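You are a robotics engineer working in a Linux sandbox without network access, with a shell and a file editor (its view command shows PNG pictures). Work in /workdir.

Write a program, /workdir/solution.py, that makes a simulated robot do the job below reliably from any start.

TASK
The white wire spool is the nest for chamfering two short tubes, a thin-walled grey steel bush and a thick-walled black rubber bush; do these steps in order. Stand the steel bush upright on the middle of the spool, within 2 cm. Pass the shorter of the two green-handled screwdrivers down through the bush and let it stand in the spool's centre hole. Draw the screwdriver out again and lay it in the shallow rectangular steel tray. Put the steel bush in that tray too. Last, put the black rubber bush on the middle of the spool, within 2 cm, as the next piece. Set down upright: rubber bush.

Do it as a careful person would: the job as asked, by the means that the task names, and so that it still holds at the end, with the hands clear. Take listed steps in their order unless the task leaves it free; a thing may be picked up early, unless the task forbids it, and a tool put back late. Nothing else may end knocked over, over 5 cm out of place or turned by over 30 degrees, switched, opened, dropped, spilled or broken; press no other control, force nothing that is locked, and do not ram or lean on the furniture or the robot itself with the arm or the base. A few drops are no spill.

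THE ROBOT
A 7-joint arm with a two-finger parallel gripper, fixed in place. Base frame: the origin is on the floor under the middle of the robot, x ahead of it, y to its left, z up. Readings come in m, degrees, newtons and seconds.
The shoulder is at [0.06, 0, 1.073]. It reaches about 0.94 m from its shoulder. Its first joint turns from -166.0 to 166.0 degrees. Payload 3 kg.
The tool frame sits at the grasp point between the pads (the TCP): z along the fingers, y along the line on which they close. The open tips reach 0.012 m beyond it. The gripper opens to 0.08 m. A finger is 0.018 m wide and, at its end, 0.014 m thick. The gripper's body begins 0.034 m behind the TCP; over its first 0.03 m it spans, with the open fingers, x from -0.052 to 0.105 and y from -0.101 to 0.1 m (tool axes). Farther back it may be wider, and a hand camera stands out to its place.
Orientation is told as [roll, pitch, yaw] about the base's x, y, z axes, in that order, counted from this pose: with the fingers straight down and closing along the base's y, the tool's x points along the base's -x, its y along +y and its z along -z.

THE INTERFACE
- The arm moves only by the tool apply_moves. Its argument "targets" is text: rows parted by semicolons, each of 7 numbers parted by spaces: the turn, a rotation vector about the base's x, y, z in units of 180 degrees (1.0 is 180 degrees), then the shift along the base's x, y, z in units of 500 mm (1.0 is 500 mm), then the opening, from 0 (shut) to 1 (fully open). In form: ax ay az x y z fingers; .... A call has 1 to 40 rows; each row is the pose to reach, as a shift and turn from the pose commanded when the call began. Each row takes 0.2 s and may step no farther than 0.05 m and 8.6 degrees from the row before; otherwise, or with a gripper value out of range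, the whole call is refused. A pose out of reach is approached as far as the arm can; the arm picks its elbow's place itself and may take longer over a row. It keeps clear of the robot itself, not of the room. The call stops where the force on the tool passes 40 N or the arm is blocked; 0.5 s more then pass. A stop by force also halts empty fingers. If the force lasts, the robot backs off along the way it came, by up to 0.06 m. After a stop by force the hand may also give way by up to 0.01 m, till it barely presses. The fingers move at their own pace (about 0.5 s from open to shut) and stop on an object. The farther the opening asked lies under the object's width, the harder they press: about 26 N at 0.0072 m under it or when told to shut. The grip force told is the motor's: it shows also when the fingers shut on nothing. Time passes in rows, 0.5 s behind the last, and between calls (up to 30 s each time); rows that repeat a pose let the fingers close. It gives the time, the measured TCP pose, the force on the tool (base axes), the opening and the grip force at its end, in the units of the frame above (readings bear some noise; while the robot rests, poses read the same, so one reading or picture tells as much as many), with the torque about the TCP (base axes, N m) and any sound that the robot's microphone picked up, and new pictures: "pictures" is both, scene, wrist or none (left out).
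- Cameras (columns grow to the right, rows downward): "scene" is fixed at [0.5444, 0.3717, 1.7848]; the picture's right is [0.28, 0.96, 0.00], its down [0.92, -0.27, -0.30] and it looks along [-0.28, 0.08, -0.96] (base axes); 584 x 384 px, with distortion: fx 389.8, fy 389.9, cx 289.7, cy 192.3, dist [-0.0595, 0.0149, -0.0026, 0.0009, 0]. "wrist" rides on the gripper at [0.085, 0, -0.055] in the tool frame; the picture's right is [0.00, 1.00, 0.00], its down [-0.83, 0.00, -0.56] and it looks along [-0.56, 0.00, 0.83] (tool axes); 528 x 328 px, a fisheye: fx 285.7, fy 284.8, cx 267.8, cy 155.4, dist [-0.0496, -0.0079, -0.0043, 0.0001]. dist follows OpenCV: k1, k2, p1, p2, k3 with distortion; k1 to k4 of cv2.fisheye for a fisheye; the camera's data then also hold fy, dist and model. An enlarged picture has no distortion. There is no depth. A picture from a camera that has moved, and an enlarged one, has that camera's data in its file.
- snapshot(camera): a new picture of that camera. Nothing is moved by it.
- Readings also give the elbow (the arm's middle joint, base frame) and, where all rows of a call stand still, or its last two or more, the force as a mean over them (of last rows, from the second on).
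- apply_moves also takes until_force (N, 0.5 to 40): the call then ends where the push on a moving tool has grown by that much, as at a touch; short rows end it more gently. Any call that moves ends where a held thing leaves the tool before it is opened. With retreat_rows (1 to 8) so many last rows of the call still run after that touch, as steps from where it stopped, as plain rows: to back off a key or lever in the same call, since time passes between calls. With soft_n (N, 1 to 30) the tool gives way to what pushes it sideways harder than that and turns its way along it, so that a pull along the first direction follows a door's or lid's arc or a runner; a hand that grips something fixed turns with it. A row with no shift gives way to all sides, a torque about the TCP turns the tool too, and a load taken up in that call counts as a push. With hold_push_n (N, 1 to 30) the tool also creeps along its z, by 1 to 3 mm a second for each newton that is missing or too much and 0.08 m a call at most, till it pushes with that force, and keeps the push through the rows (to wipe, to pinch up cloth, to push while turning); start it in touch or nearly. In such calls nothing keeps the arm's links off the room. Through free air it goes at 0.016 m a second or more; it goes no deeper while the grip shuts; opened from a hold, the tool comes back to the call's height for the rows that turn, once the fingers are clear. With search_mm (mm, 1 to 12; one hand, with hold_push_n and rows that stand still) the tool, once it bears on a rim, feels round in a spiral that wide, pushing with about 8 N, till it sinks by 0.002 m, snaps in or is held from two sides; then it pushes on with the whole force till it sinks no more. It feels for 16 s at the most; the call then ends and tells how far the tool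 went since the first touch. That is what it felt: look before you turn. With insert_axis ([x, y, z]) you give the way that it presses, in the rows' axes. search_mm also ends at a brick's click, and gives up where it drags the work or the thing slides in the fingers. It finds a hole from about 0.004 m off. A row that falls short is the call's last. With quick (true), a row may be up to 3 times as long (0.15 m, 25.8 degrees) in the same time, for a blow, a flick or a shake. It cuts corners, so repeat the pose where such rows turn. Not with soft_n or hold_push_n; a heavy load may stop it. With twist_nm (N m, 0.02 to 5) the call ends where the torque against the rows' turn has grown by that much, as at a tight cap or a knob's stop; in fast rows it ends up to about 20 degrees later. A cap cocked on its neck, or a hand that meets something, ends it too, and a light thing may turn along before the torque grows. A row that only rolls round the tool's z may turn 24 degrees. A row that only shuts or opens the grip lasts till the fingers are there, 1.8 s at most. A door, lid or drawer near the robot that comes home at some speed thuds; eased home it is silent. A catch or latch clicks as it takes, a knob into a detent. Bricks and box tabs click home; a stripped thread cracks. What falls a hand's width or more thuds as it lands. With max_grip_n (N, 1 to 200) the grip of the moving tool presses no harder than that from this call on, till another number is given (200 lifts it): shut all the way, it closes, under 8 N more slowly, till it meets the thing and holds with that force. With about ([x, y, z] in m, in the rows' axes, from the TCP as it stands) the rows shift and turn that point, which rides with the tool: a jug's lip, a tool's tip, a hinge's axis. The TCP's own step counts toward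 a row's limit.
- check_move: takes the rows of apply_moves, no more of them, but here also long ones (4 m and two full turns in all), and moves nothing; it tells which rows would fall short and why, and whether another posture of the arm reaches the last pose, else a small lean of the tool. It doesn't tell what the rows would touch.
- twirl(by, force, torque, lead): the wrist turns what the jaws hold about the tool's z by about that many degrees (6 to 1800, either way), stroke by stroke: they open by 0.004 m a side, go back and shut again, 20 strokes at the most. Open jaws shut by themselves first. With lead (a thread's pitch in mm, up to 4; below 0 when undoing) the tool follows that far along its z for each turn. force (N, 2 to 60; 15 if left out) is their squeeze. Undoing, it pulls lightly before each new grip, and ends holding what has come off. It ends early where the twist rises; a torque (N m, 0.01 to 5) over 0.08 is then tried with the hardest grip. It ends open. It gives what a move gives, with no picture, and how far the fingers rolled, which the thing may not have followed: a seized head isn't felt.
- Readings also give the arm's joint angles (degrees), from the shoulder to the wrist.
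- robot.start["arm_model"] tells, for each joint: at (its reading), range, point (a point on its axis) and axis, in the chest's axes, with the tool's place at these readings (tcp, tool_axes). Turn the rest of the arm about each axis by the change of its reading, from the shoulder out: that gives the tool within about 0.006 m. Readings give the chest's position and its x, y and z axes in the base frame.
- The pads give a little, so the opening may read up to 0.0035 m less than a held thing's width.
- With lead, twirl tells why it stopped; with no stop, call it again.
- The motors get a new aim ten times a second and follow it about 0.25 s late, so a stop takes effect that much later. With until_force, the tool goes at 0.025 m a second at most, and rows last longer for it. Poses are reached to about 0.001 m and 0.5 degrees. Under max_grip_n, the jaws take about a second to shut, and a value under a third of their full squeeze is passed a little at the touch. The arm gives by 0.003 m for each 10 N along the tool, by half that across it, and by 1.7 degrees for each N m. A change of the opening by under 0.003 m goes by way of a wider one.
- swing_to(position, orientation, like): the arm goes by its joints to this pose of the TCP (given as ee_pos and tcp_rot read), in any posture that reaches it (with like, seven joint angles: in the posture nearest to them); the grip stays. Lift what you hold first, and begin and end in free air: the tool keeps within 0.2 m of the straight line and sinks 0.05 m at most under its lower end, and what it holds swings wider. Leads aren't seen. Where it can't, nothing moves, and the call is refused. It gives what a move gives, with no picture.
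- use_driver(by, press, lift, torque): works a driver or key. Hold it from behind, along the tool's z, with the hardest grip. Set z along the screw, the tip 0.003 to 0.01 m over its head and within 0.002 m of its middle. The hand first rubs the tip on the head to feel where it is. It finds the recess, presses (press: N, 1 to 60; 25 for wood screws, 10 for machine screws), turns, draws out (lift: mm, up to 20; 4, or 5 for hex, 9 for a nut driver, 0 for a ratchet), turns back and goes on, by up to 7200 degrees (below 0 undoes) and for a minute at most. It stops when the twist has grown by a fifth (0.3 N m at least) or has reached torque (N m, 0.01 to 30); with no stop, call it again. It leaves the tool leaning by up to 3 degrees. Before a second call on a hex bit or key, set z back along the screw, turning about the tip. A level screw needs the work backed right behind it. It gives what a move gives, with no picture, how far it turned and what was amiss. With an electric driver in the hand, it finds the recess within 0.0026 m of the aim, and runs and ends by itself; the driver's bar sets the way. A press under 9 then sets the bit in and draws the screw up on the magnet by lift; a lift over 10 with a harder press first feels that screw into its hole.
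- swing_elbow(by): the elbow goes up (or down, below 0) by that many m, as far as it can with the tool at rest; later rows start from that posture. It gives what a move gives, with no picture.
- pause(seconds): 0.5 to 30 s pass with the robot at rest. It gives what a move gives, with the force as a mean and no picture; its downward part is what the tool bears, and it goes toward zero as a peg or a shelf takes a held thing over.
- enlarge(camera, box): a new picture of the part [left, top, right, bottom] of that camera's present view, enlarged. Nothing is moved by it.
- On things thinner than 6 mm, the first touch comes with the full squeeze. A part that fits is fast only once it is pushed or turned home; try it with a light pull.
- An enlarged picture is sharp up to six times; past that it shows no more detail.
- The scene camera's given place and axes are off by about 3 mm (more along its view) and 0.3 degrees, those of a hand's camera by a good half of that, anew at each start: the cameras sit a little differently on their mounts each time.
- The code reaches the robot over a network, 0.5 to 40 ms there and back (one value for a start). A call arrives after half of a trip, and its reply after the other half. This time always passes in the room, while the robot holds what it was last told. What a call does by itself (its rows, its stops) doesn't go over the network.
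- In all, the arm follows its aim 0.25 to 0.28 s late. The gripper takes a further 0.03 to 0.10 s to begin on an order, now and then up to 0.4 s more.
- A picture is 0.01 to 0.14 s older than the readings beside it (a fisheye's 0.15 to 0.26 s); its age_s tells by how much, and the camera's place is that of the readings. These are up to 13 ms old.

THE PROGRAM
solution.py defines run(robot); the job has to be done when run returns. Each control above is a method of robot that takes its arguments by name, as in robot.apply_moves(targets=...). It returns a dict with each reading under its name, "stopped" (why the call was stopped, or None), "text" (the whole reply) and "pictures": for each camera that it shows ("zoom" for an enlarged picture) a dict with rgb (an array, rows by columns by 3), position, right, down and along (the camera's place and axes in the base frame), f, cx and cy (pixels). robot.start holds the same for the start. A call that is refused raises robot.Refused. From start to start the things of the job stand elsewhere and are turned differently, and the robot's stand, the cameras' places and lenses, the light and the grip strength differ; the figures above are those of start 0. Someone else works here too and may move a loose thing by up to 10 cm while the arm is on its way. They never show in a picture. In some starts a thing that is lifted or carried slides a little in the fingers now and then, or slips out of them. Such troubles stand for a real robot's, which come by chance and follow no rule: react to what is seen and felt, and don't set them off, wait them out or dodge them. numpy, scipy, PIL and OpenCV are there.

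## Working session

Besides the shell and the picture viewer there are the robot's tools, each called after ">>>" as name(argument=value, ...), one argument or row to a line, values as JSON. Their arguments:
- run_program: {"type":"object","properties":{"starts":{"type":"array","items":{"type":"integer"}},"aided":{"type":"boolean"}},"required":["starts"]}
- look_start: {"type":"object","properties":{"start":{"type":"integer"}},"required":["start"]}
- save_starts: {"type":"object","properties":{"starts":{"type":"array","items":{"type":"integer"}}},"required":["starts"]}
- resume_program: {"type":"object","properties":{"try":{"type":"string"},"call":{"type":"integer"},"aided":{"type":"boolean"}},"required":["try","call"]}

Start 0 reads:
t: 0.0
ee_pos: [0.0559, 0.3993, 1.1073]
tcp_rot: [0.1, 0.1, 0.0]
force: [0.6, -0.5, -0.3]
ft_torque: [-0.02, -0.01, -0.02]
gripper_width: 0.0798
gripper_force: 0.1
joint angles: [72.0, -29.1, 16.4, 141.1, 8.7, 67.1, 83.1]
elbow: [0.0125, -0.0755, 1.3883]
chest position: [0.0, 0.0001, 1.0731]
chest axes: [[1.0, 0.0, 0.0], [0.0, 1.0, 0.0], [0.0, 0.0, 1.0]]
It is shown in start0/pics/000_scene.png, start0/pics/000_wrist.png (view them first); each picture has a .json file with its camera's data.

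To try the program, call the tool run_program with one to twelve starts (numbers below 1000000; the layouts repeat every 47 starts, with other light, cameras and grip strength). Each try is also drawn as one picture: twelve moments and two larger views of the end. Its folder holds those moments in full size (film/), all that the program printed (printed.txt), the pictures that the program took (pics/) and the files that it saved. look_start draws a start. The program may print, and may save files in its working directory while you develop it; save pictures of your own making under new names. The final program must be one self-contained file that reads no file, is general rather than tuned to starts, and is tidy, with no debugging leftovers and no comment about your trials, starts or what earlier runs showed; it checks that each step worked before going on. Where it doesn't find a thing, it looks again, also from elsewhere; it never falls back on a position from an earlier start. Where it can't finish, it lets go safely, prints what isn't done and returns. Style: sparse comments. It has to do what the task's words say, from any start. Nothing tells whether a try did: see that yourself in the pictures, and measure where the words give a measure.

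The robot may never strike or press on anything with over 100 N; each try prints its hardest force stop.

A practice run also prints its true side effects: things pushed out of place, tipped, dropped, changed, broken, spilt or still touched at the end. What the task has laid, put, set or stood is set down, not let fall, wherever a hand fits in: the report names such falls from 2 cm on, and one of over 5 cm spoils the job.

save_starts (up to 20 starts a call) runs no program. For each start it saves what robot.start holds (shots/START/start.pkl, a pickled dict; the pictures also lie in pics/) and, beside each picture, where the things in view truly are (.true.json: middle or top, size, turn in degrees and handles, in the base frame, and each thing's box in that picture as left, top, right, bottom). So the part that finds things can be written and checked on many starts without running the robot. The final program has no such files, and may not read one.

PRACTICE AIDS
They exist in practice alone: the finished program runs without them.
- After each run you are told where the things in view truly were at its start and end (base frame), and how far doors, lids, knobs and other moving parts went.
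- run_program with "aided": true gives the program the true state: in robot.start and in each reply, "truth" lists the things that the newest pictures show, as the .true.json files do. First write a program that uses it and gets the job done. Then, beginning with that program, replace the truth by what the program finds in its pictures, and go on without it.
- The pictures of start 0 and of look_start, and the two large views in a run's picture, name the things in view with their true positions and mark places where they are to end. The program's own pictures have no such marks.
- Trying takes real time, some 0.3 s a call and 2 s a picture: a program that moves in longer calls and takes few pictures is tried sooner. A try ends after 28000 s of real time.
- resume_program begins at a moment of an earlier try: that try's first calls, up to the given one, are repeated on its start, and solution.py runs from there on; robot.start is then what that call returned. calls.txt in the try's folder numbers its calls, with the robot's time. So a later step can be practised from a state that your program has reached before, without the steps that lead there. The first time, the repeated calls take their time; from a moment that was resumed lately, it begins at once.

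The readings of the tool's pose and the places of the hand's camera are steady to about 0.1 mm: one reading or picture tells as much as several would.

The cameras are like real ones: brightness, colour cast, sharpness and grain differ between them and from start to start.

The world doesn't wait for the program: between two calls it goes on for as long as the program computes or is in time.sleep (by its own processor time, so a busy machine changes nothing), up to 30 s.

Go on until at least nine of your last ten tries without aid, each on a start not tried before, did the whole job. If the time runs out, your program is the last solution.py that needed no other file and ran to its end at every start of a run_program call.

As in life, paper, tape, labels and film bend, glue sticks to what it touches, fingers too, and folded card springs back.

```bash
cd /workdir; ls -laR . | head -50; cat start0/pics/*.json; nproc; free -g; python3 -c "import cv2,scipy,numpy;print(cv2.__version__,scipy.__version__,numpy.__version__)"; pip list 2>/dev/null
```

```text
.:
total 16
drwxr-xr-x  4 agent agent 4096 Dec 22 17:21 .
drwxr-xr-x 22 root  root  4096 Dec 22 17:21 ..
drwxr-xr-x  2 agent agent 4096 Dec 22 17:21 pics
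drwxr-xr-x  3 agent agent 4096 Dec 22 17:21 start0

./pics:
total 8
drwxr-xr-x 2 agent agent 4096 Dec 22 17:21 .
drwxr-xr-x 4 agent agent 4096 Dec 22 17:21 ..

./start0:
total 12
drwxr-xr-x 3 agent agent 4096 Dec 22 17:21 .
drwxr-xr-x 4 agent agent 4096 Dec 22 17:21 ..
drwxr-xr-x 2 agent agent 4096 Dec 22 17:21 pics

./start0/pics:
total 584
drwxr-xr-x 2 agent agent   4096 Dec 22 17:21 .
drwxr-xr-x 3 agent agent   4096 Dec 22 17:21 ..
-rw-r--r-- 1 agent agent    275 Jan  1  1970 000_scene.json
-rw-r--r-- 1 agent agent 343291 Jan  1  1970 000_scene.png
-rw-r--r-- 1 agent agent    271 Jan  1  1970 000_wrist.json
-rw-r--r-- 1 agent agent 234760 Jan  1  1970 000_wrist.png
{"position": [0.5444, 0.3717, 1.7848], "right": [0.2828, 0.9592, 0.0], "down": [0.9165, -0.2702, -0.2951], "along": [-0.283, 0.0834, -0.9555], "f": 389.8, "cx": 289.7, "cy": 192.3, "fy": 389.9, "dist": [-0.0595, 0.0149, -0.0026, 0.0009, 0], "model": "radial", "age_s": 0.051}{"position": [-0.03, 0.3991, 1.1618], "right": [-0.001, 1.0, 0.0028], "down": [0.8283, -0.0008, 0.5602], "along": [0.5603, 0.003, -0.8283], "f": 285.7, "cx": 267.8, "cy": 155.4, "fy": 284.8, "dist": [-0.0496, -0.0079, -0.0043, 0.0001], "model": "fisheye", "age_s": 0.238}2
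               total        used        free      shared  buff/cache   available
Mem:               3           0           3           0           0           3
Swap:              0           0           0
4.12.0 1.16.1 2.3.5
```

View /workdir/start0/pics/000_scene.png

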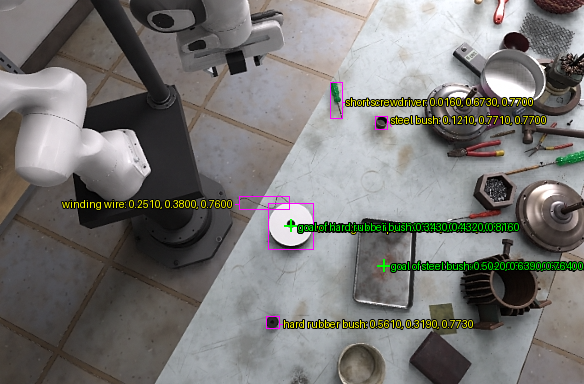

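View /workdir/start0/pics/000_wrist.png

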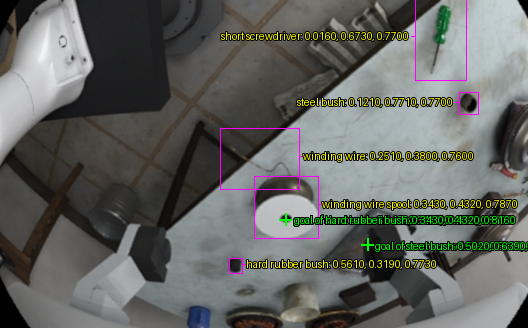

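>>> save_starts(
  starts=[0,1,2,3,4,5,6,7,8,9,10,11,12,13,14,15,16,17,18,19],
)

```text
shots/0: start.pkl, pics/000_scene.true.json, pics/000_wrist.true.json
shots/1: start.pkl, pics/000_scene.true.json, pics/000_wrist.true.json
shots/2: start.pkl, pics/000_scene.true.json, pics/000_wrist.true.json
shots/3: start.pkl, pics/000_scene.true.json, pics/000_wrist.true.json
shots/4: start.pkl, pics/000_scene.true.json, pics/000_wrist.true.json
shots/5: start.pkl, pics/000_scene.true.json, pics/000_wrist.true.json
shots/6: start.pkl, pics/000_scene.true.json, pics/000_wrist.true.json
shots/7: start.pkl, pics/000_scene.true.json, pics/000_wrist.true.json
shots/8: start.pkl, pics/000_scene.true.json, pics/000_wrist.true.json
shots/9: start.pkl, pics/000_scene.true.json, pics/000_wrist.true.json
shots/10: start.pkl, pics/000_scene.true.json, pics/000_wrist.true.json
shots/11: start.pkl, pics/000_scene.true.json, pics/000_wrist.true.json
shots/12: start.pkl, pics/000_scene.true.json, pics/000_wrist.true.json
shots/13: start.pkl, pics/000_scene.true.json, pics/000_wrist.true.json
shots/14: start.pkl, pics/000_scene.true.json, pics/000_wrist.true.json
shots/15: start.pkl, pics/000_scene.true.json, pics/000_wrist.true.json
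shots/16: start.pkl, pics/000_scene.true.json, pics/000_wrist.true.json
shots/17: start.pkl, pics/000_scene.true.json, pics/000_wrist.true.json
shots/18: start.pkl, pics/000_scene.true.json, pics/000_wrist.true.json
shots/19: start.pkl, pics/000_scene.true.json, pics/000_wrist.true.json
```

```bash
cd /workdir; ls -R shots/0; cat shots/0/pics/000_scene.true.json; echo; cat shots/0/pics/000_wrist.true.json; python3 -c "
import pickle
d=pickle.load(open('shots/0/start.pkl','rb'))
for k,v in d.items():
    if k=='pictures':
        for c,p in v.items(): print(c,{a:(b.shape if a=='rgb' else b) for a,b in p.items()})
    else: print(k,':',v)
"
```

```text
shots/0:
pics
start.pkl

shots/0/pics:
000_scene.json
000_scene.png
000_scene.true.json
000_wrist.json
000_wrist.png
000_wrist.true.json
{"time_s": 0.0, "things": [{"name": "steel bush", "centre": [0.121, 0.771, 0.77], "size": [0.033, 0.031, 0.02], "yaw": -105.0, "tilt": 0, "foot_top_z": [0.76, 0.78], "box": [375, 116, 387, 129]}, {"name": "winding wire spool", "centre": [0.343, 0.432, 0.787], "size": [0.112, 0.107, 0.055], "yaw": -9.0, "tilt": 0, "foot_top_z": [0.76, 0.815], "box": [268, 203, 313, 249]}, {"name": "short screwdriver", "centre": [0.016, 0.673, 0.77], "size": [0.123, 0.02, 0.02], "yaw": -6.0, "tilt": 0, "foot_top_z": [0.76, 0.78], "box": [330, 82, 342, 118]}, {"name": "parts tray", "top": [0.502, 0.639, 0.764], "size": [0.214, 0.144], "yaw": 156.0}, {"name": "hard rubber bush", "centre": [0.561, 0.319, 0.773], "size": [0.03, 0.026, 0.026], "yaw": 148.0, "tilt": 0, "foot_top_z": [0.76, 0.786], "box": [266, 316, 279, 328]}, {"name": "winding wire", "centre": [0.251, 0.38, 0.76], "corners": [[0.219, 0.313, 0.708], [0.219, 0.313, 0.708], [0.295, 0.454, 0.789], [0.295, 0.454, 0.789]], "top_z": 0.789, "box": [239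, 196, 289, 209]}]}
{"time_s": 0.0, "things": [{"name": "steel bush", "centre": [0.121, 0.771, 0.77], "size": [0.033, 0.031, 0.02], "yaw": -105.0, "tilt": 0, "foot_top_z": [0.76, 0.78], "box": [459, 92, 478, 114]}, {"name": "winding wire spool", "centre": [0.343, 0.432, 0.787], "size": [0.112, 0.107, 0.055], "yaw": -9.0, "tilt": 0, "foot_top_z": [0.76, 0.815], "box": [254, 176, 318, 238]}, {"name": "short screwdriver", "centre": [0.016, 0.673, 0.77], "size": [0.123, 0.02, 0.02], "yaw": -6.0, "tilt": 0, "foot_top_z": [0.76, 0.78], "box": [415, -3, 466, 80]}, {"name": "parts tray", "top": [0.502, 0.639, 0.764], "size": [0.214, 0.144], "yaw": 156.0}, {"name": "hard rubber bush", "centre": [0.561, 0.319, 0.773], "size": [0.03, 0.026, 0.026], "yaw": 148.0, "tilt": 0, "foot_top_z": [0.76, 0.786], "box": [229, 258, 242, 273]}, {"name": "winding wire", "centre": [0.251, 0.38, 0.76], "corners": [[0.219, 0.313, 0.708], [0.219, 0.313, 0.708], [0.295, 0.454, 0.789], [0.295, 0.454, 0.789]], "top_z": 0.789, "box": [220, 128, 299, 189]}]}stopped : None
text : t: 0.0
ee_pos: [0.0559, 0.3993, 1.1073]
tcp_rot: [0.1, 0.1, 0.0]
force: [0.6, -0.5, -0.3]
ft_torque: [-0.02, -0.01, -0.02]
gripper_width: 0.0798
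gripper_force: 0.1
joint angles: [72.0, -29.1, 16.4, 141.1, 8.7, 67.1, 83.1]
elbow: [0.0125, -0.0755, 1.3883]
chest position: [0.0, 0.0001, 1.0731]
chest axes: [[1.0, 0.0, 0.0], [0.0, 1.0, 0.0], [0.0, 0.0, 1.0]]
t : 0.0
ee_pos : [0.0559, 0.3993, 1.1073]
tcp_rot : [0.1, 0.1, 0.0]
force : [0.6, -0.5, -0.3]
ft_torque : [-0.02, -0.01, -0.02]
gripper_width : 0.0798
gripper_force : 0.1
joint angles : [72.0, -29.1, 16.4, 141.1, 8.7, 67.1, 83.1]
elbow : [0.0125, -0.0755, 1.3883]
chest position : [0.0, 0.0001, 1.0731]
chest axes : [[1.0, 0.0, 0.0], [0.0, 1.0, 0.0], [0.0, 0.0, 1.0]]
scene {'position': array([0.5444, 0.3717, 1.7848]), 'right': array([0.2828, 0.9592, 0.    ]), 'down': array([ 0.9165, -0.2702, -0.2951]), 'along': array([-0.283 ,  0.0834, -0.9555]), 'f': 389.8, 'cx': 289.7, 'cy': 192.3, 'fy': 389.9, 'dist': array([-0.0595,  0.0149, -0.0026,  0.0009,  0.    ]), 'model': 'radial', 'age_s': 0.051, 'rgb': (384, 584, 3)}
wrist {'position': array([-0.03  ,  0.3991,  1.1618]), 'right': array([-0.001 ,  1.    ,  0.0028]), 'down': array([ 8.283e-01, -8.000e-04,  5.602e-01]), 'along': array([ 0.5603,  0.003 , -0.8283]), 'f': 285.7, 'cx': 267.8, 'cy': 155.4, 'fy': 284.8, 'dist': array([-0.0496, -0.0079, -0.0043,  0.0001]), 'model': 'fisheye', 'age_s': 0.238, 'rgb': (328, 528, 3)}
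arm_model : {'at': [72.01, -29.07, 16.44, 141.08, 8.73, 67.08, 83.07], 'range': [[-164.0, 164.0], [-99.0, 99.0], [-164.0, 164.0], [6.0, 174.0], [-164.0, 164.0], [-33.0, 179.0], [-209.0, 119.0]], 'point': [[0.06, 0.0, 0.0], [0.06, 0.0, 0.0], [0.0126, -0.146, 0.2762], [0.0117, -0.073, 0.3146], [0.0457, 0.3113, 0.2411], [0.0457, 0.3113, 0.2411], [0.0561, 0.3989, 0.1343]], 'axis': [[0.0, 0.0, 1.0], [-0.9511, 0.3089, 0.0], [-0.1501, -0.4621, 0.874], [-0.9886, 0.061, -0.1375], [0.1103, 0.9153, -0.3873], [-0.9927, 0.1207, 0.0024], [-0.0021, 0.0025, -1.0]], 'slides': [False, False, False, False, False, False, False], 'tcp': [0.0558, 0.3992, 0.0343], 'tool_axes': [[-1.0, 0.0, 0.0021], [0.0, 1.0, 0.0025], [-0.0021, 0.0025, -1.0]]}
```

>>> save_starts(
  starts=[20,21,22,23,24,25,26,27,28,29,30,31,32,33,34,35,36,37,38,39],
)

```text
shots/20: start.pkl, pics/000_scene.true.json, pics/000_wrist.true.json
shots/21: start.pkl, pics/000_scene.true.json, pics/000_wrist.true.json
shots/22: start.pkl, pics/000_scene.true.json, pics/000_wrist.true.json
shots/23: start.pkl, pics/000_scene.true.json, pics/000_wrist.true.json
shots/24: start.pkl, pics/000_scene.true.json, pics/000_wrist.true.json
shots/25: start.pkl, pics/000_scene.true.json, pics/000_wrist.true.json
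shots/26: start.pkl, pics/000_scene.true.json, pics/000_wrist.true.json
shots/27: start.pkl, pics/000_scene.true.json, pics/000_wrist.true.json
shots/28: start.pkl, pics/000_scene.true.json, pics/000_wrist.true.json
shots/29: start.pkl, pics/000_scene.true.json, pics/000_wrist.true.json
shots/30: start.pkl, pics/000_scene.true.json, pics/000_wrist.true.json
shots/31: start.pkl, pics/000_scene.true.json, pics/000_wrist.true.json
shots/32: start.pkl, pics/000_scene.true.json, pics/000_wrist.true.json
shots/33: start.pkl, pics/000_scene.true.json, pics/000_wrist.true.json
shots/34: start.pkl, pics/000_scene.true.json, pics/000_wrist.true.json
shots/35: start.pkl, pics/000_scene.true.json, pics/000_wrist.true.json
shots/36: start.pkl, pics/000_scene.true.json, pics/000_wrist.true.json
shots/37: start.pkl, pics/000_scene.true.json, pics/000_wrist.true.json
shots/38: start.pkl, pics/000_scene.true.json, pics/000_wrist.true.json
shots/39: start.pkl, pics/000_scene.true.json, pics/000_wrist.true.json
```

>>> save_starts(
  starts=[40,41,42,43,44,45,46,47,48,49,50,51,52,53,54,55,56,57,58,59],
)

```text
shots/40: start.pkl, pics/000_scene.true.json, pics/000_wrist.true.json
shots/41: start.pkl, pics/000_scene.true.json, pics/000_wrist.true.json
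shots/42: start.pkl, pics/000_scene.true.json, pics/000_wrist.true.json
shots/43: start.pkl, pics/000_scene.true.json, pics/000_wrist.true.json
shots/44: start.pkl, pics/000_scene.true.json, pics/000_wrist.true.json
shots/45: start.pkl, pics/000_scene.true.json, pics/000_wrist.true.json
shots/46: start.pkl, pics/000_scene.true.json, pics/000_wrist.true.json
shots/47: start.pkl, pics/000_scene.true.json, pics/000_wrist.true.json
shots/48: start.pkl, pics/000_scene.true.json, pics/000_wrist.true.json
shots/49: start.pkl, pics/000_scene.true.json, pics/000_wrist.true.json
shots/50: start.pkl, pics/000_scene.true.json, pics/000_wrist.true.json
shots/51: start.pkl, pics/000_scene.true.json, pics/000_wrist.true.json
shots/52: start.pkl, pics/000_scene.true.json, pics/000_wrist.true.json
shots/53: start.pkl, pics/000_scene.true.json, pics/000_wrist.true.json
shots/54: start.pkl, pics/000_scene.true.json, pics/000_wrist.true.json
shots/55: start.pkl, pics/000_scene.true.json, pics/000_wrist.true.json
shots/56: start.pkl, pics/000_scene.true.json, pics/000_wrist.true.json
shots/57: start.pkl, pics/000_scene.true.json, pics/000_wrist.true.json
shots/58: start.pkl, pics/000_scene.true.json, pics/000_wrist.true.json
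shots/59: start.pkl, pics/000_scene.true.json, pics/000_wrist.true.json
```

```bash
cd /workdir; cat > summ.py <<'E'
import json,pickle,sys
for s in range(47):
    d=pickle.load(open(f'shots/{s}/start.pkl','rb'))
    T={}
    for c in ('wrist','scene'):
        for t in json.load(open(f'shots/{s}/pics/000_{c}.true.json'))['things']:
            T[t['name']]=t
    print(s,'ee',d['ee_pos'],d['tcp_rot'],'cam',d['pictures']['scene']['position'],d['pictures']['scene']['rgb'].shape, d['chest position'])
    for n,t in T.items():
        if n=='winding wire':continue
        print('    ',n,t.get('centre',t.get('top')),t.get('size'),t.get('yaw'),t.get('tilt'),t.get('foot_top_z'))
E
python3 summ.py | head -120
```

```text
0 ee [0.0559, 0.3993, 1.1073] [0.1, 0.1, 0.0] cam [0.5444 0.3717 1.7848] (384, 584, 3) [0.0, 0.0001, 1.0731]
     steel bush [0.121, 0.771, 0.77] [0.033, 0.031, 0.02] -105.0 0 [0.76, 0.78]
     winding wire spool [0.343, 0.432, 0.787] [0.112, 0.107, 0.055] -9.0 0 [0.76, 0.815]
     short screwdriver [0.016, 0.673, 0.77] [0.123, 0.02, 0.02] -6.0 0 [0.76, 0.78]
     parts tray [0.502, 0.639, 0.764] [0.214, 0.144] 156.0 None None
     hard rubber bush [0.561, 0.319, 0.773] [0.03, 0.026, 0.026] 148.0 0 [0.76, 0.786]
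1 ee [0.3734, -0.0674, 1.1114] [0.0, 0.0, 0.0] cam [0.7062 0.3677 1.7919] (384, 584, 3) [0.0002, 0.0, 1.0729]
     steel bush [0.634, 0.164, 0.77] [0.033, 0.031, 0.02] -46.0 0 [0.76, 0.78]
     winding wire spool [0.517, 0.212, 0.788] [0.112, 0.107, 0.055] 0.0 1 [0.76, 0.816]
     short screwdriver [0.532, 0.475, 0.77] [0.123, 0.02, 0.02] 116.0 0 [0.76, 0.78]
     parts tray [0.781, 0.119, 0.764] [0.214, 0.144] 2.0 None None
     hard rubber bush [0.407, 0.016, 0.773] [0.03, 0.026, 0.026] 24.0 0 [0.76, 0.786]
2 ee [0.0686, 0.503, 1.0691] [0.0, 0.0, 0.0] cam [0.2644 0.6646 1.8315] (384, 584, 3) [0.0001, 0.0002, 1.0729]
     steel bush [0.214, 0.63, 0.77] [0.033, 0.031, 0.02] 165.0 0 [0.76, 0.78]
     winding wire spool [0.33, 0.53, 0.787] [0.112, 0.107, 0.055] -78.0 0 [0.76, 0.815]
     short screwdriver [0.043, 0.788, 0.77] [0.123, 0.02, 0.02] -48.0 0 [0.76, 0.78]
     parts tray [0.417, 0.72, 0.764] [0.214, 0.144] -44.0 None None
     hard rubber bush [0.569, 0.313, 0.773] [0.03, 0.026, 0.026] -126.0 0 [0.76, 0.786]
3 ee [0.2383, 0.394, 1.095] [0.0, 0.0, 0.0] cam [0.4071 0.056  1.8473] (384, 584, 3) [0.0001, -0.0, 1.0733]
     steel bush [0.572, 0.555, 0.77] [0.033, 0.031, 0.02] 160.0 0 [0.76, 0.78]
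     winding wire spool [0.45, 0.02, 0.788] [0.112, 0.107, 0.055] 64.0 1 [0.759, 0.817]
     short screwdriver [0.444, 0.49, 0.77] [0.123, 0.02, 0.02] -23.0 0 [0.76, 0.78]
     parts tray [0.774, 0.077, 0.764] [0.214, 0.144] -83.0 None None
     hard rubber bush [0.621, 0.048, 0.773] [0.03, 0.026, 0.026] 1.0 0 [0.76, 0.786]
4 ee [-0.0133, 0.4099, 1.0663] [0.0, 0.0, 0.0] cam [0.5422 0.8174 1.7661] (384, 584, 3) [-0.0001, 0.0001, 1.073]
     steel bush [0.221, 0.693, 0.77] [0.033, 0.031, 0.02] 141.0 0 [0.76, 0.78]
     winding wire spool [0.39, 0.495, 0.787] [0.112, 0.107, 0.055] -156.0 0 [0.76, 0.815]
     short screwdriver [0.322, 0.658, 0.77] [0.123, 0.02, 0.02] 52.0 0 [0.76, 0.78]
     parts tray [0.573, 0.663, 0.764] [0.214, 0.144] 35.0 None None
     hard rubber bush [0.492, 0.346, 0.773] [0.03, 0.026, 0.026] -19.0 0 [0.76, 0.786]
5 ee [-0.0732, 0.4574, 1.1274] [0.0, 0.0, 0.0] cam [0.5678 0.572  1.8116] (384, 584, 3) [-0.0, 0.0001, 1.073]
     steel bush [0.109, 0.662, 0.77] [0.033, 0.031, 0.02] 158.0 0 [0.76, 0.78]
     winding wire spool [0.328, 0.615, 0.787] [0.112, 0.107, 0.055] 165.0 0 [0.76, 0.815]
     short screwdriver [-0.003, 0.714, 0.77] [0.123, 0.02, 0.02] -159.0 0 [0.76, 0.78]
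     parts tray [0.521, 0.675, 0.764] [0.214, 0.144] -53.0 None None
     hard rubber bush [0.461, 0.52, 0.773] [0.03, 0.026, 0.026] 95.0 0 [0.76, 0.786]
6 ee [0.4257, 0.2125, 1.117] [0.0, 0.0, 0.0] cam [0.4763 0.5281 1.7955] (384, 584, 3) [-0.0001, 0.0001, 1.073]
     steel bush [0.303, 0.552, 0.77] [0.033, 0.031, 0.02] -35.0 0 [0.76, 0.78]
     winding wire spool [0.257, 0.445, 0.787] [0.112, 0.107, 0.055] -168.0 0 [0.76, 0.815]
     short screwdriver [0.215, 0.607, 0.77] [0.123, 0.02, 0.02] 78.0 0 [0.76, 0.78]
     parts tray [0.539, 0.629, 0.764] [0.214, 0.144] 47.0 None None
     hard rubber bush [0.472, 0.22, 0.773] [0.03, 0.026, 0.026] -156.0 0 [0.76, 0.786]
7 ee [0.5154, 0.2087, 1.1002] [0.0, 0.0, 0.0] cam [0.5433 0.6725 1.7885] (384, 584, 3) [0.0, -0.0001, 1.0731]
     steel bush [0.141, 0.788, 0.77] [0.033, 0.031, 0.02] 64.0 0 [0.76, 0.78]
     winding wire spool [0.376, 0.506, 0.787] [0.112, 0.107, 0.055] -29.0 0 [0.76, 0.815]
     short screwdriver [0.185, 0.536, 0.77] [0.123, 0.02, 0.02] -34.0 0 [0.76, 0.78]
     parts tray [0.557, 0.615, 0.764] [0.214, 0.144] 99.0 None None
     hard rubber bush [0.566, 0.358, 0.773] [0.03, 0.026, 0.026] -155.0 0 [0.76, 0.786]
8 ee [0.1088, 0.4819, 1.0774] [0.0, 0.0, 0.0] cam [0.4127 0.6346 1.7936] (384, 584, 3) [-0.0002, 0.0, 1.0731]
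     steel bush [0.246, 0.666, 0.77] [0.033, 0.031, 0.02] -42.0 0 [0.76, 0.78]
     winding wire spool [0.282, 0.493, 0.787] [0.112, 0.107, 0.055] -150.0 0 [0.76, 0.815]
     short screwdriver [0.012, 0.583, 0.77] [0.123, 0.02, 0.02] -18.0 0 [0.76, 0.78]
     parts tray [0.522, 0.457, 0.764] [0.214, 0.144] 40.0 None None
     hard rubber bush [0.575, 0.322, 0.773] [0.03, 0.026, 0.026] -51.0 0 [0.76, 0.786]
9 ee [0.283, 0.3939, 1.1189] [0.0, 0.0, 0.0] cam [0.7944 0.1867 1.7672] (384, 584, 3) [0.0001, -0.0, 1.073]
     steel bush [0.676, 0.49, 0.77] [0.033, 0.031, 0.02] -95.0 0 [0.76, 0.78]
     winding wire spool [0.656, 0.069, 0.787] [0.112, 0.107, 0.055] -176.0 0 [0.76, 0.815]
     short screwdriver [0.516, 0.584, 0.77] [0.123, 0.02, 0.02] 69.0 0 [0.76, 0.78]
     parts tray [0.756, 0.274, 0.764] [0.214, 0.144] 33.0 None None
     hard rubber bush [0.55, 0.137, 0.773] [0.03, 0.026, 0.026] 118.0 0 [0.76, 0.786]
10 ee [0.1865, 0.3368, 1.1071] [0.0, 0.0, 0.0] cam [0.1115 0.6689 1.801 ] (384, 584, 3) [0.0, 0.0001, 1.073]
     steel bush [0.237, 0.689, 0.77] [0.033, 0.031, 0.02] -155.0 0 [0.76, 0.78]
     winding wire spool [0.261, 0.518, 0.787] [0.112, 0.107, 0.055] -56.0 0 [0.76, 0.815]
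     short screwdriver [0.217, 0.759, 0.77] [0.123, 0.02, 0.02] -128.0 0 [0.76, 0.78]
     parts tray [0.566, 0.636, 0.764] [0.214, 0.144] 135.0 None None
     hard rubber bush [0.461, 0.499, 0.773] [0.03, 0.026, 0.026] -7.0 0 [0.76, 0.786]
11 ee [0.3996, 0.2523, 1.1161] [0.0, 0.0, 0.0] cam [0.2345 0.6086 1.7488] (384, 584, 3) [0.0002, -0.0, 1.073]
     steel bush [0.221, 0.626, 0.77] [0.033, 0.031, 0.02] -25.0 0 [0.76, 0.78]
     winding wire spool [0.349, 0.416, 0.787] [0.112, 0.107, 0.055] -43.0 0 [0.76, 0.815]
     short screwdriver [0.344, 0.563, 0.77] [0.123, 0.02, 0.02] -36.0 0 [0.76, 0.78]
     parts tray [0.428, 0.739, 0.764] [0.214, 0.144] 138.0 None None
     hard rubber bush [0.445, 0.474, 0.773] [0.03, 0.026, 0.026] 101.0 0 [0.76, 0.786]
12 ee [0.3652, 0.2353, 1.0975] [0.0, 0.0, 0.0] cam [0.0187 0.5816 1.8033] (384, 584, 3) [-0.0, 0.0002, 1.073]
     steel bush [0.247, 0.579, 0.77] [0.033, 0.031, 0.02] -50.0 0 [0.76, 0.78]
     winding wire spool [0.32, 0.424, 0.787] [0.112, 0.107, 0.055] 1.0 0 [0.76, 0.815]
     short screwdriver [0.211, 0.677, 0.77] [0.123, 0.02, 0.02] -24.0 0 [0.76, 0.78]
     parts tray [0.602, 0.58, 0.764] [0.214, 0.144] -35.0 None None
     hard rubber bush [0.544, 0.381, 0.773] [0.03, 0.026, 0.026] -120.0 0 [0.76, 0.786]
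13 ee [0.3986, 0.2089, 1.095] [0.0, 0.0, 0.0] cam [ 0.5679 -0.1066  1.7683] (384, 584, 3) [-0.0002, 0.0001, 1.073]
     steel bush [0.589, 0.284, 0.77] [0.033, 0.031, 0.02] -113.0 0 [0.76, 0.78]
     winding wire spool [0.52, 0.089, 0.788] [0.112, 0.107, 0.055] 54.0 1 [0.759, 0.817]
     short screwdriver [0.499, 0.358, 0.77] [0.123, 0.02, 0.02] 173.0 0 [0.76, 0.78]
     parts tray [0.864, 0.122, 0.764] [0.214, 0.144] 90.0 None None
     hard rubber bush [0.512, -0.122, 0.773] [0.03, 0.026, 0.026] -125.0 0 [0.76, 0.786]
14 ee [0.3985, 0.0251, 1.0562] [0.0, 0.0, 0.0] cam [0.7866 0.34   1.8013] (384, 584, 3) [-0.0001, -0.0, 1.0729]
     steel bush [0.583, 0.46, 0.77] [0.033, 0.031, 0.02] 169.0 0 [0.76, 0.78]
     winding wire spool [0.589, 0.23, 0.788] [0.112, 0.107, 0.055] 116.0 1 [0.759, 0.817]
     short screwdriver [0.46, 0.459, 0.77] [0.123, 0.02, 0.02] -54.0 0 [0.76, 0.78]
     parts tray [0.771, 0.046, 0.764] [0.214, 0.144] 89.0 None None
     hard rubber bush [0.582, 0.069, 0.773] [0.03, 0.026, 0.026] -132.0 0 [0.76, 0.786]
15 ee [-0.05, 0.4823, 1.0456] [0.1, 0.0, 0.0] cam [0.3479 0.7649 1.7975] (384, 584, 3) [-0.0001, 0.0001, 1.0731]
     steel bush [0.198, 0.754, 0.77] [0.033, 0.031, 0.02] -63.0 0 [0.76, 0.78]
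     winding wire spool [0.154, 0.602, 0.787] [0.112, 0.107, 0.055] -143.0 0 [0.76, 0.815]
     short screwdriver [-0.008, 0.761, 0.77] [0.123, 0.02, 0.02] -86.0 0 [0.76, 0.78]
     parts tray [0.387, 0.699, 0.764] [0.214, 0.144] 113.0 None None
     hard rubber bush [0.313, 0.433, 0.773] [0.03, 0.026, 0.026] -106.0 0 [0.76, 0.786]
16 ee [0.381, 0.2628, 1.0283] [0.0, 0.0, 0.0] cam [0.6403 0.4753 1.8753] (384, 584, 3) [0.0, 0.0, 1.0729]
     steel bush [0.421, 0.318, 0.77] [0.033, 0.031, 0.02] 148.0 0 [0.76, 0.78]
     winding wire spool [0.585, 0.337, 0.788] [0.112, 0.107, 0.055] 116.0 1 [0.759, 0.817]
     short screwdriver [0.474, 0.564, 0.77] [0.123, 0.02, 0.02] 168.0 0 [0.76, 0.78]
     parts tray [0.76, 0.057, 0.764] [0.214, 0.144] -170.0 None None
     hard rubber bush [0.55, 0.082, 0.773] [0.03, 0.026, 0.026] -24.0 0 [0.76, 0.786]
17 ee [-0.1156, 0.4903, 1.0996] [0.0, 0.0, 0.0] cam [0.2674 0.4379 1.8596] (384, 584, 3) [0.0, 0.0001, 1.073]
     steel bush [0.057, 0.875, 0.77] [0.033, 0.031, 0.02] 179.0 0 [0.76, 0.78]
     winding wire spool [0.326, 0.486, 0.787] [0.112, 0.107, 0.055] -137.0 0 [0.76, 0.815]
     short screwdriver [0.026, 0.738, 0.77] [0.123, 0.02, 0.02] 19.0 0 [0.76, 0.78]
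     parts tray [0.505, 0.723, 0.764] [0.214, 0.144] -3.0 None None
     hard rubber bush [0.559, 0.486, 0.773] [0.03, 0.026, 0.026] 5.0 0 [0.76, 0.786]
18 ee [0.3652, 0.4242, 1.0561] [0.0, 0.0, 0.0] cam [0.0625 0.571  1.7889] (384, 584, 3) [0.0001, -0.0001, 1.073]
     steel bush [0.173, 0.556, 0.77] [0.033, 0.031, 0.02] -173.0 0 [0.76, 0.78]
     winding wire spool [0.359, 0.541, 0.787] [0.112, 0.107, 0.055] 23.0 0 [0.76, 0.815]
     short screwdriver [0.299, 0.663, 0.77] [0.123, 0.02, 0.02] -132.0 0 [0.76, 0.78]
     parts tray [0.573, 0.672, 0.772] [0.22, 0.15, 0.025] 147.0 0 [0.76, 0.785]
     hard rubber bush [0.433, 0.468, 0.773] [0.03, 0.026, 0.026] -56.0 0 [0.76, 0.786]
19 ee [0.2768, 0.3954, 1.1308] [0.0, 0.0, 0.0] cam [0.3498 0.7401 1.7821] (384, 584, 3) [-0.0, -0.0, 1.0729]
     steel bush [0.509, 0.52, 0.77] [0.033, 0.031, 0.02] -43.0 0 [0.76, 0.78]
     winding wire spool [0.207, 0.647, 0.787] [0.112, 0.107, 0.055] 169.0 0 [0.76, 0.815]
     short screwdriver [0.31, 0.523, 0.77] [0.123, 0.02, 0.02] -50.0 0 [0.76, 0.78]
     parts tray [0.598, 0.684, 0.764] [0.214, 0.144] 137.0 None None
     hard rubber bush [0.495, 0.284, 0.773] [0.03, 0.026, 0.026] -36.0 0 [0.76, 0.786]Traceback (most recent call last):
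  File "/workdir/summ.py", line 11, in <module>
    print('    ',n,t.get('centre',t.get('top')),t.get('size'),t.get('yaw'),t.get('tilt'),t.get('foot_top_z'))
    ~~~~~^^^^^^^^^^^^^^^^^^^^^^^^^^^^^^^^^^^^^^^^^^^^^^^^^^^^^^^^^^^^^^^^^^^^^^^^^^^^^^^^^^^^^^^^^^^^^^^^^^^^
BrokenPipeError: [Errno 32] Broken pipe
```

```bash
cd /workdir; cat > mont.py <<'E'
import pickle,sys,numpy as np,cv2
def mont(ims,cols):
    h,w=ims[0].shape[:2]
    rows=(len(ims)+cols-1)//cols
    M=np.zeros((rows*h,cols*w,3),np.uint8)
    for i,im in enumerate(ims): M[i//cols*h:i//cols*h+h,i%cols*w:i%cols*w+w]=im
    return M
if __name__=='__main__':
  for k in range(0,48,12):
    ims=[]
    for s in range(k,k+12):
        im=pickle.load(open(f'shots/{s}/start.pkl','rb'))['pictures']['scene']['rgb'][:,:,::-1].copy()
        cv2.putText(im,str(s),(5,20),0,0.7,(0,255,255),2)
        ims.append(im)
    cv2.imwrite(f'pics/m{k}.png',mont(ims,3))
E
python3 mont.py; python3 summ.py > summ.txt; python3 - <<'E'
import json,glob,collections
c=collections.Counter()
for f in glob.glob('/workdir/shots/*/pics/*.true.json'):
    for t in json.load(open(f))['things']: c[(t['name'],str(t.get('size')),f[-15:])]+=1
for k,v in sorted(c.items()):print(k,v)
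E
```

```text
('hard rubber bush', '[0.03, 0.026, 0.026]', 'scene.true.json') 60
('hard rubber bush', '[0.03, 0.026, 0.026]', 'wrist.true.json') 60
('parts tray', '[0.214, 0.144]', 'scene.true.json') 60
('parts tray', '[0.214, 0.144]', 'wrist.true.json') 60
('parts tray', '[0.22, 0.15, 0.025]', 'scene.true.json') 8
('parts tray', '[0.22, 0.15, 0.025]', 'wrist.true.json') 8
('plastic tub', '[0.108, 0.105, 0.087]', 'scene.true.json') 3
('plastic tub', '[0.108, 0.105, 0.087]', 'wrist.true.json') 3
('short screwdriver', '[0.123, 0.02, 0.02]', 'scene.true.json') 60
('short screwdriver', '[0.123, 0.02, 0.02]', 'wrist.true.json') 60
('steel bush', '[0.033, 0.031, 0.02]', 'scene.true.json') 60
('steel bush', '[0.033, 0.031, 0.02]', 'wrist.true.json') 60
('winding wire', 'None', 'scene.true.json') 36
('winding wire', 'None', 'wrist.true.json') 36
('winding wire spool', '[0.112, 0.107, 0.055]', 'scene.true.json') 60
('winding wire spool', '[0.112, 0.107, 0.055]', 'wrist.true.json') 60
```

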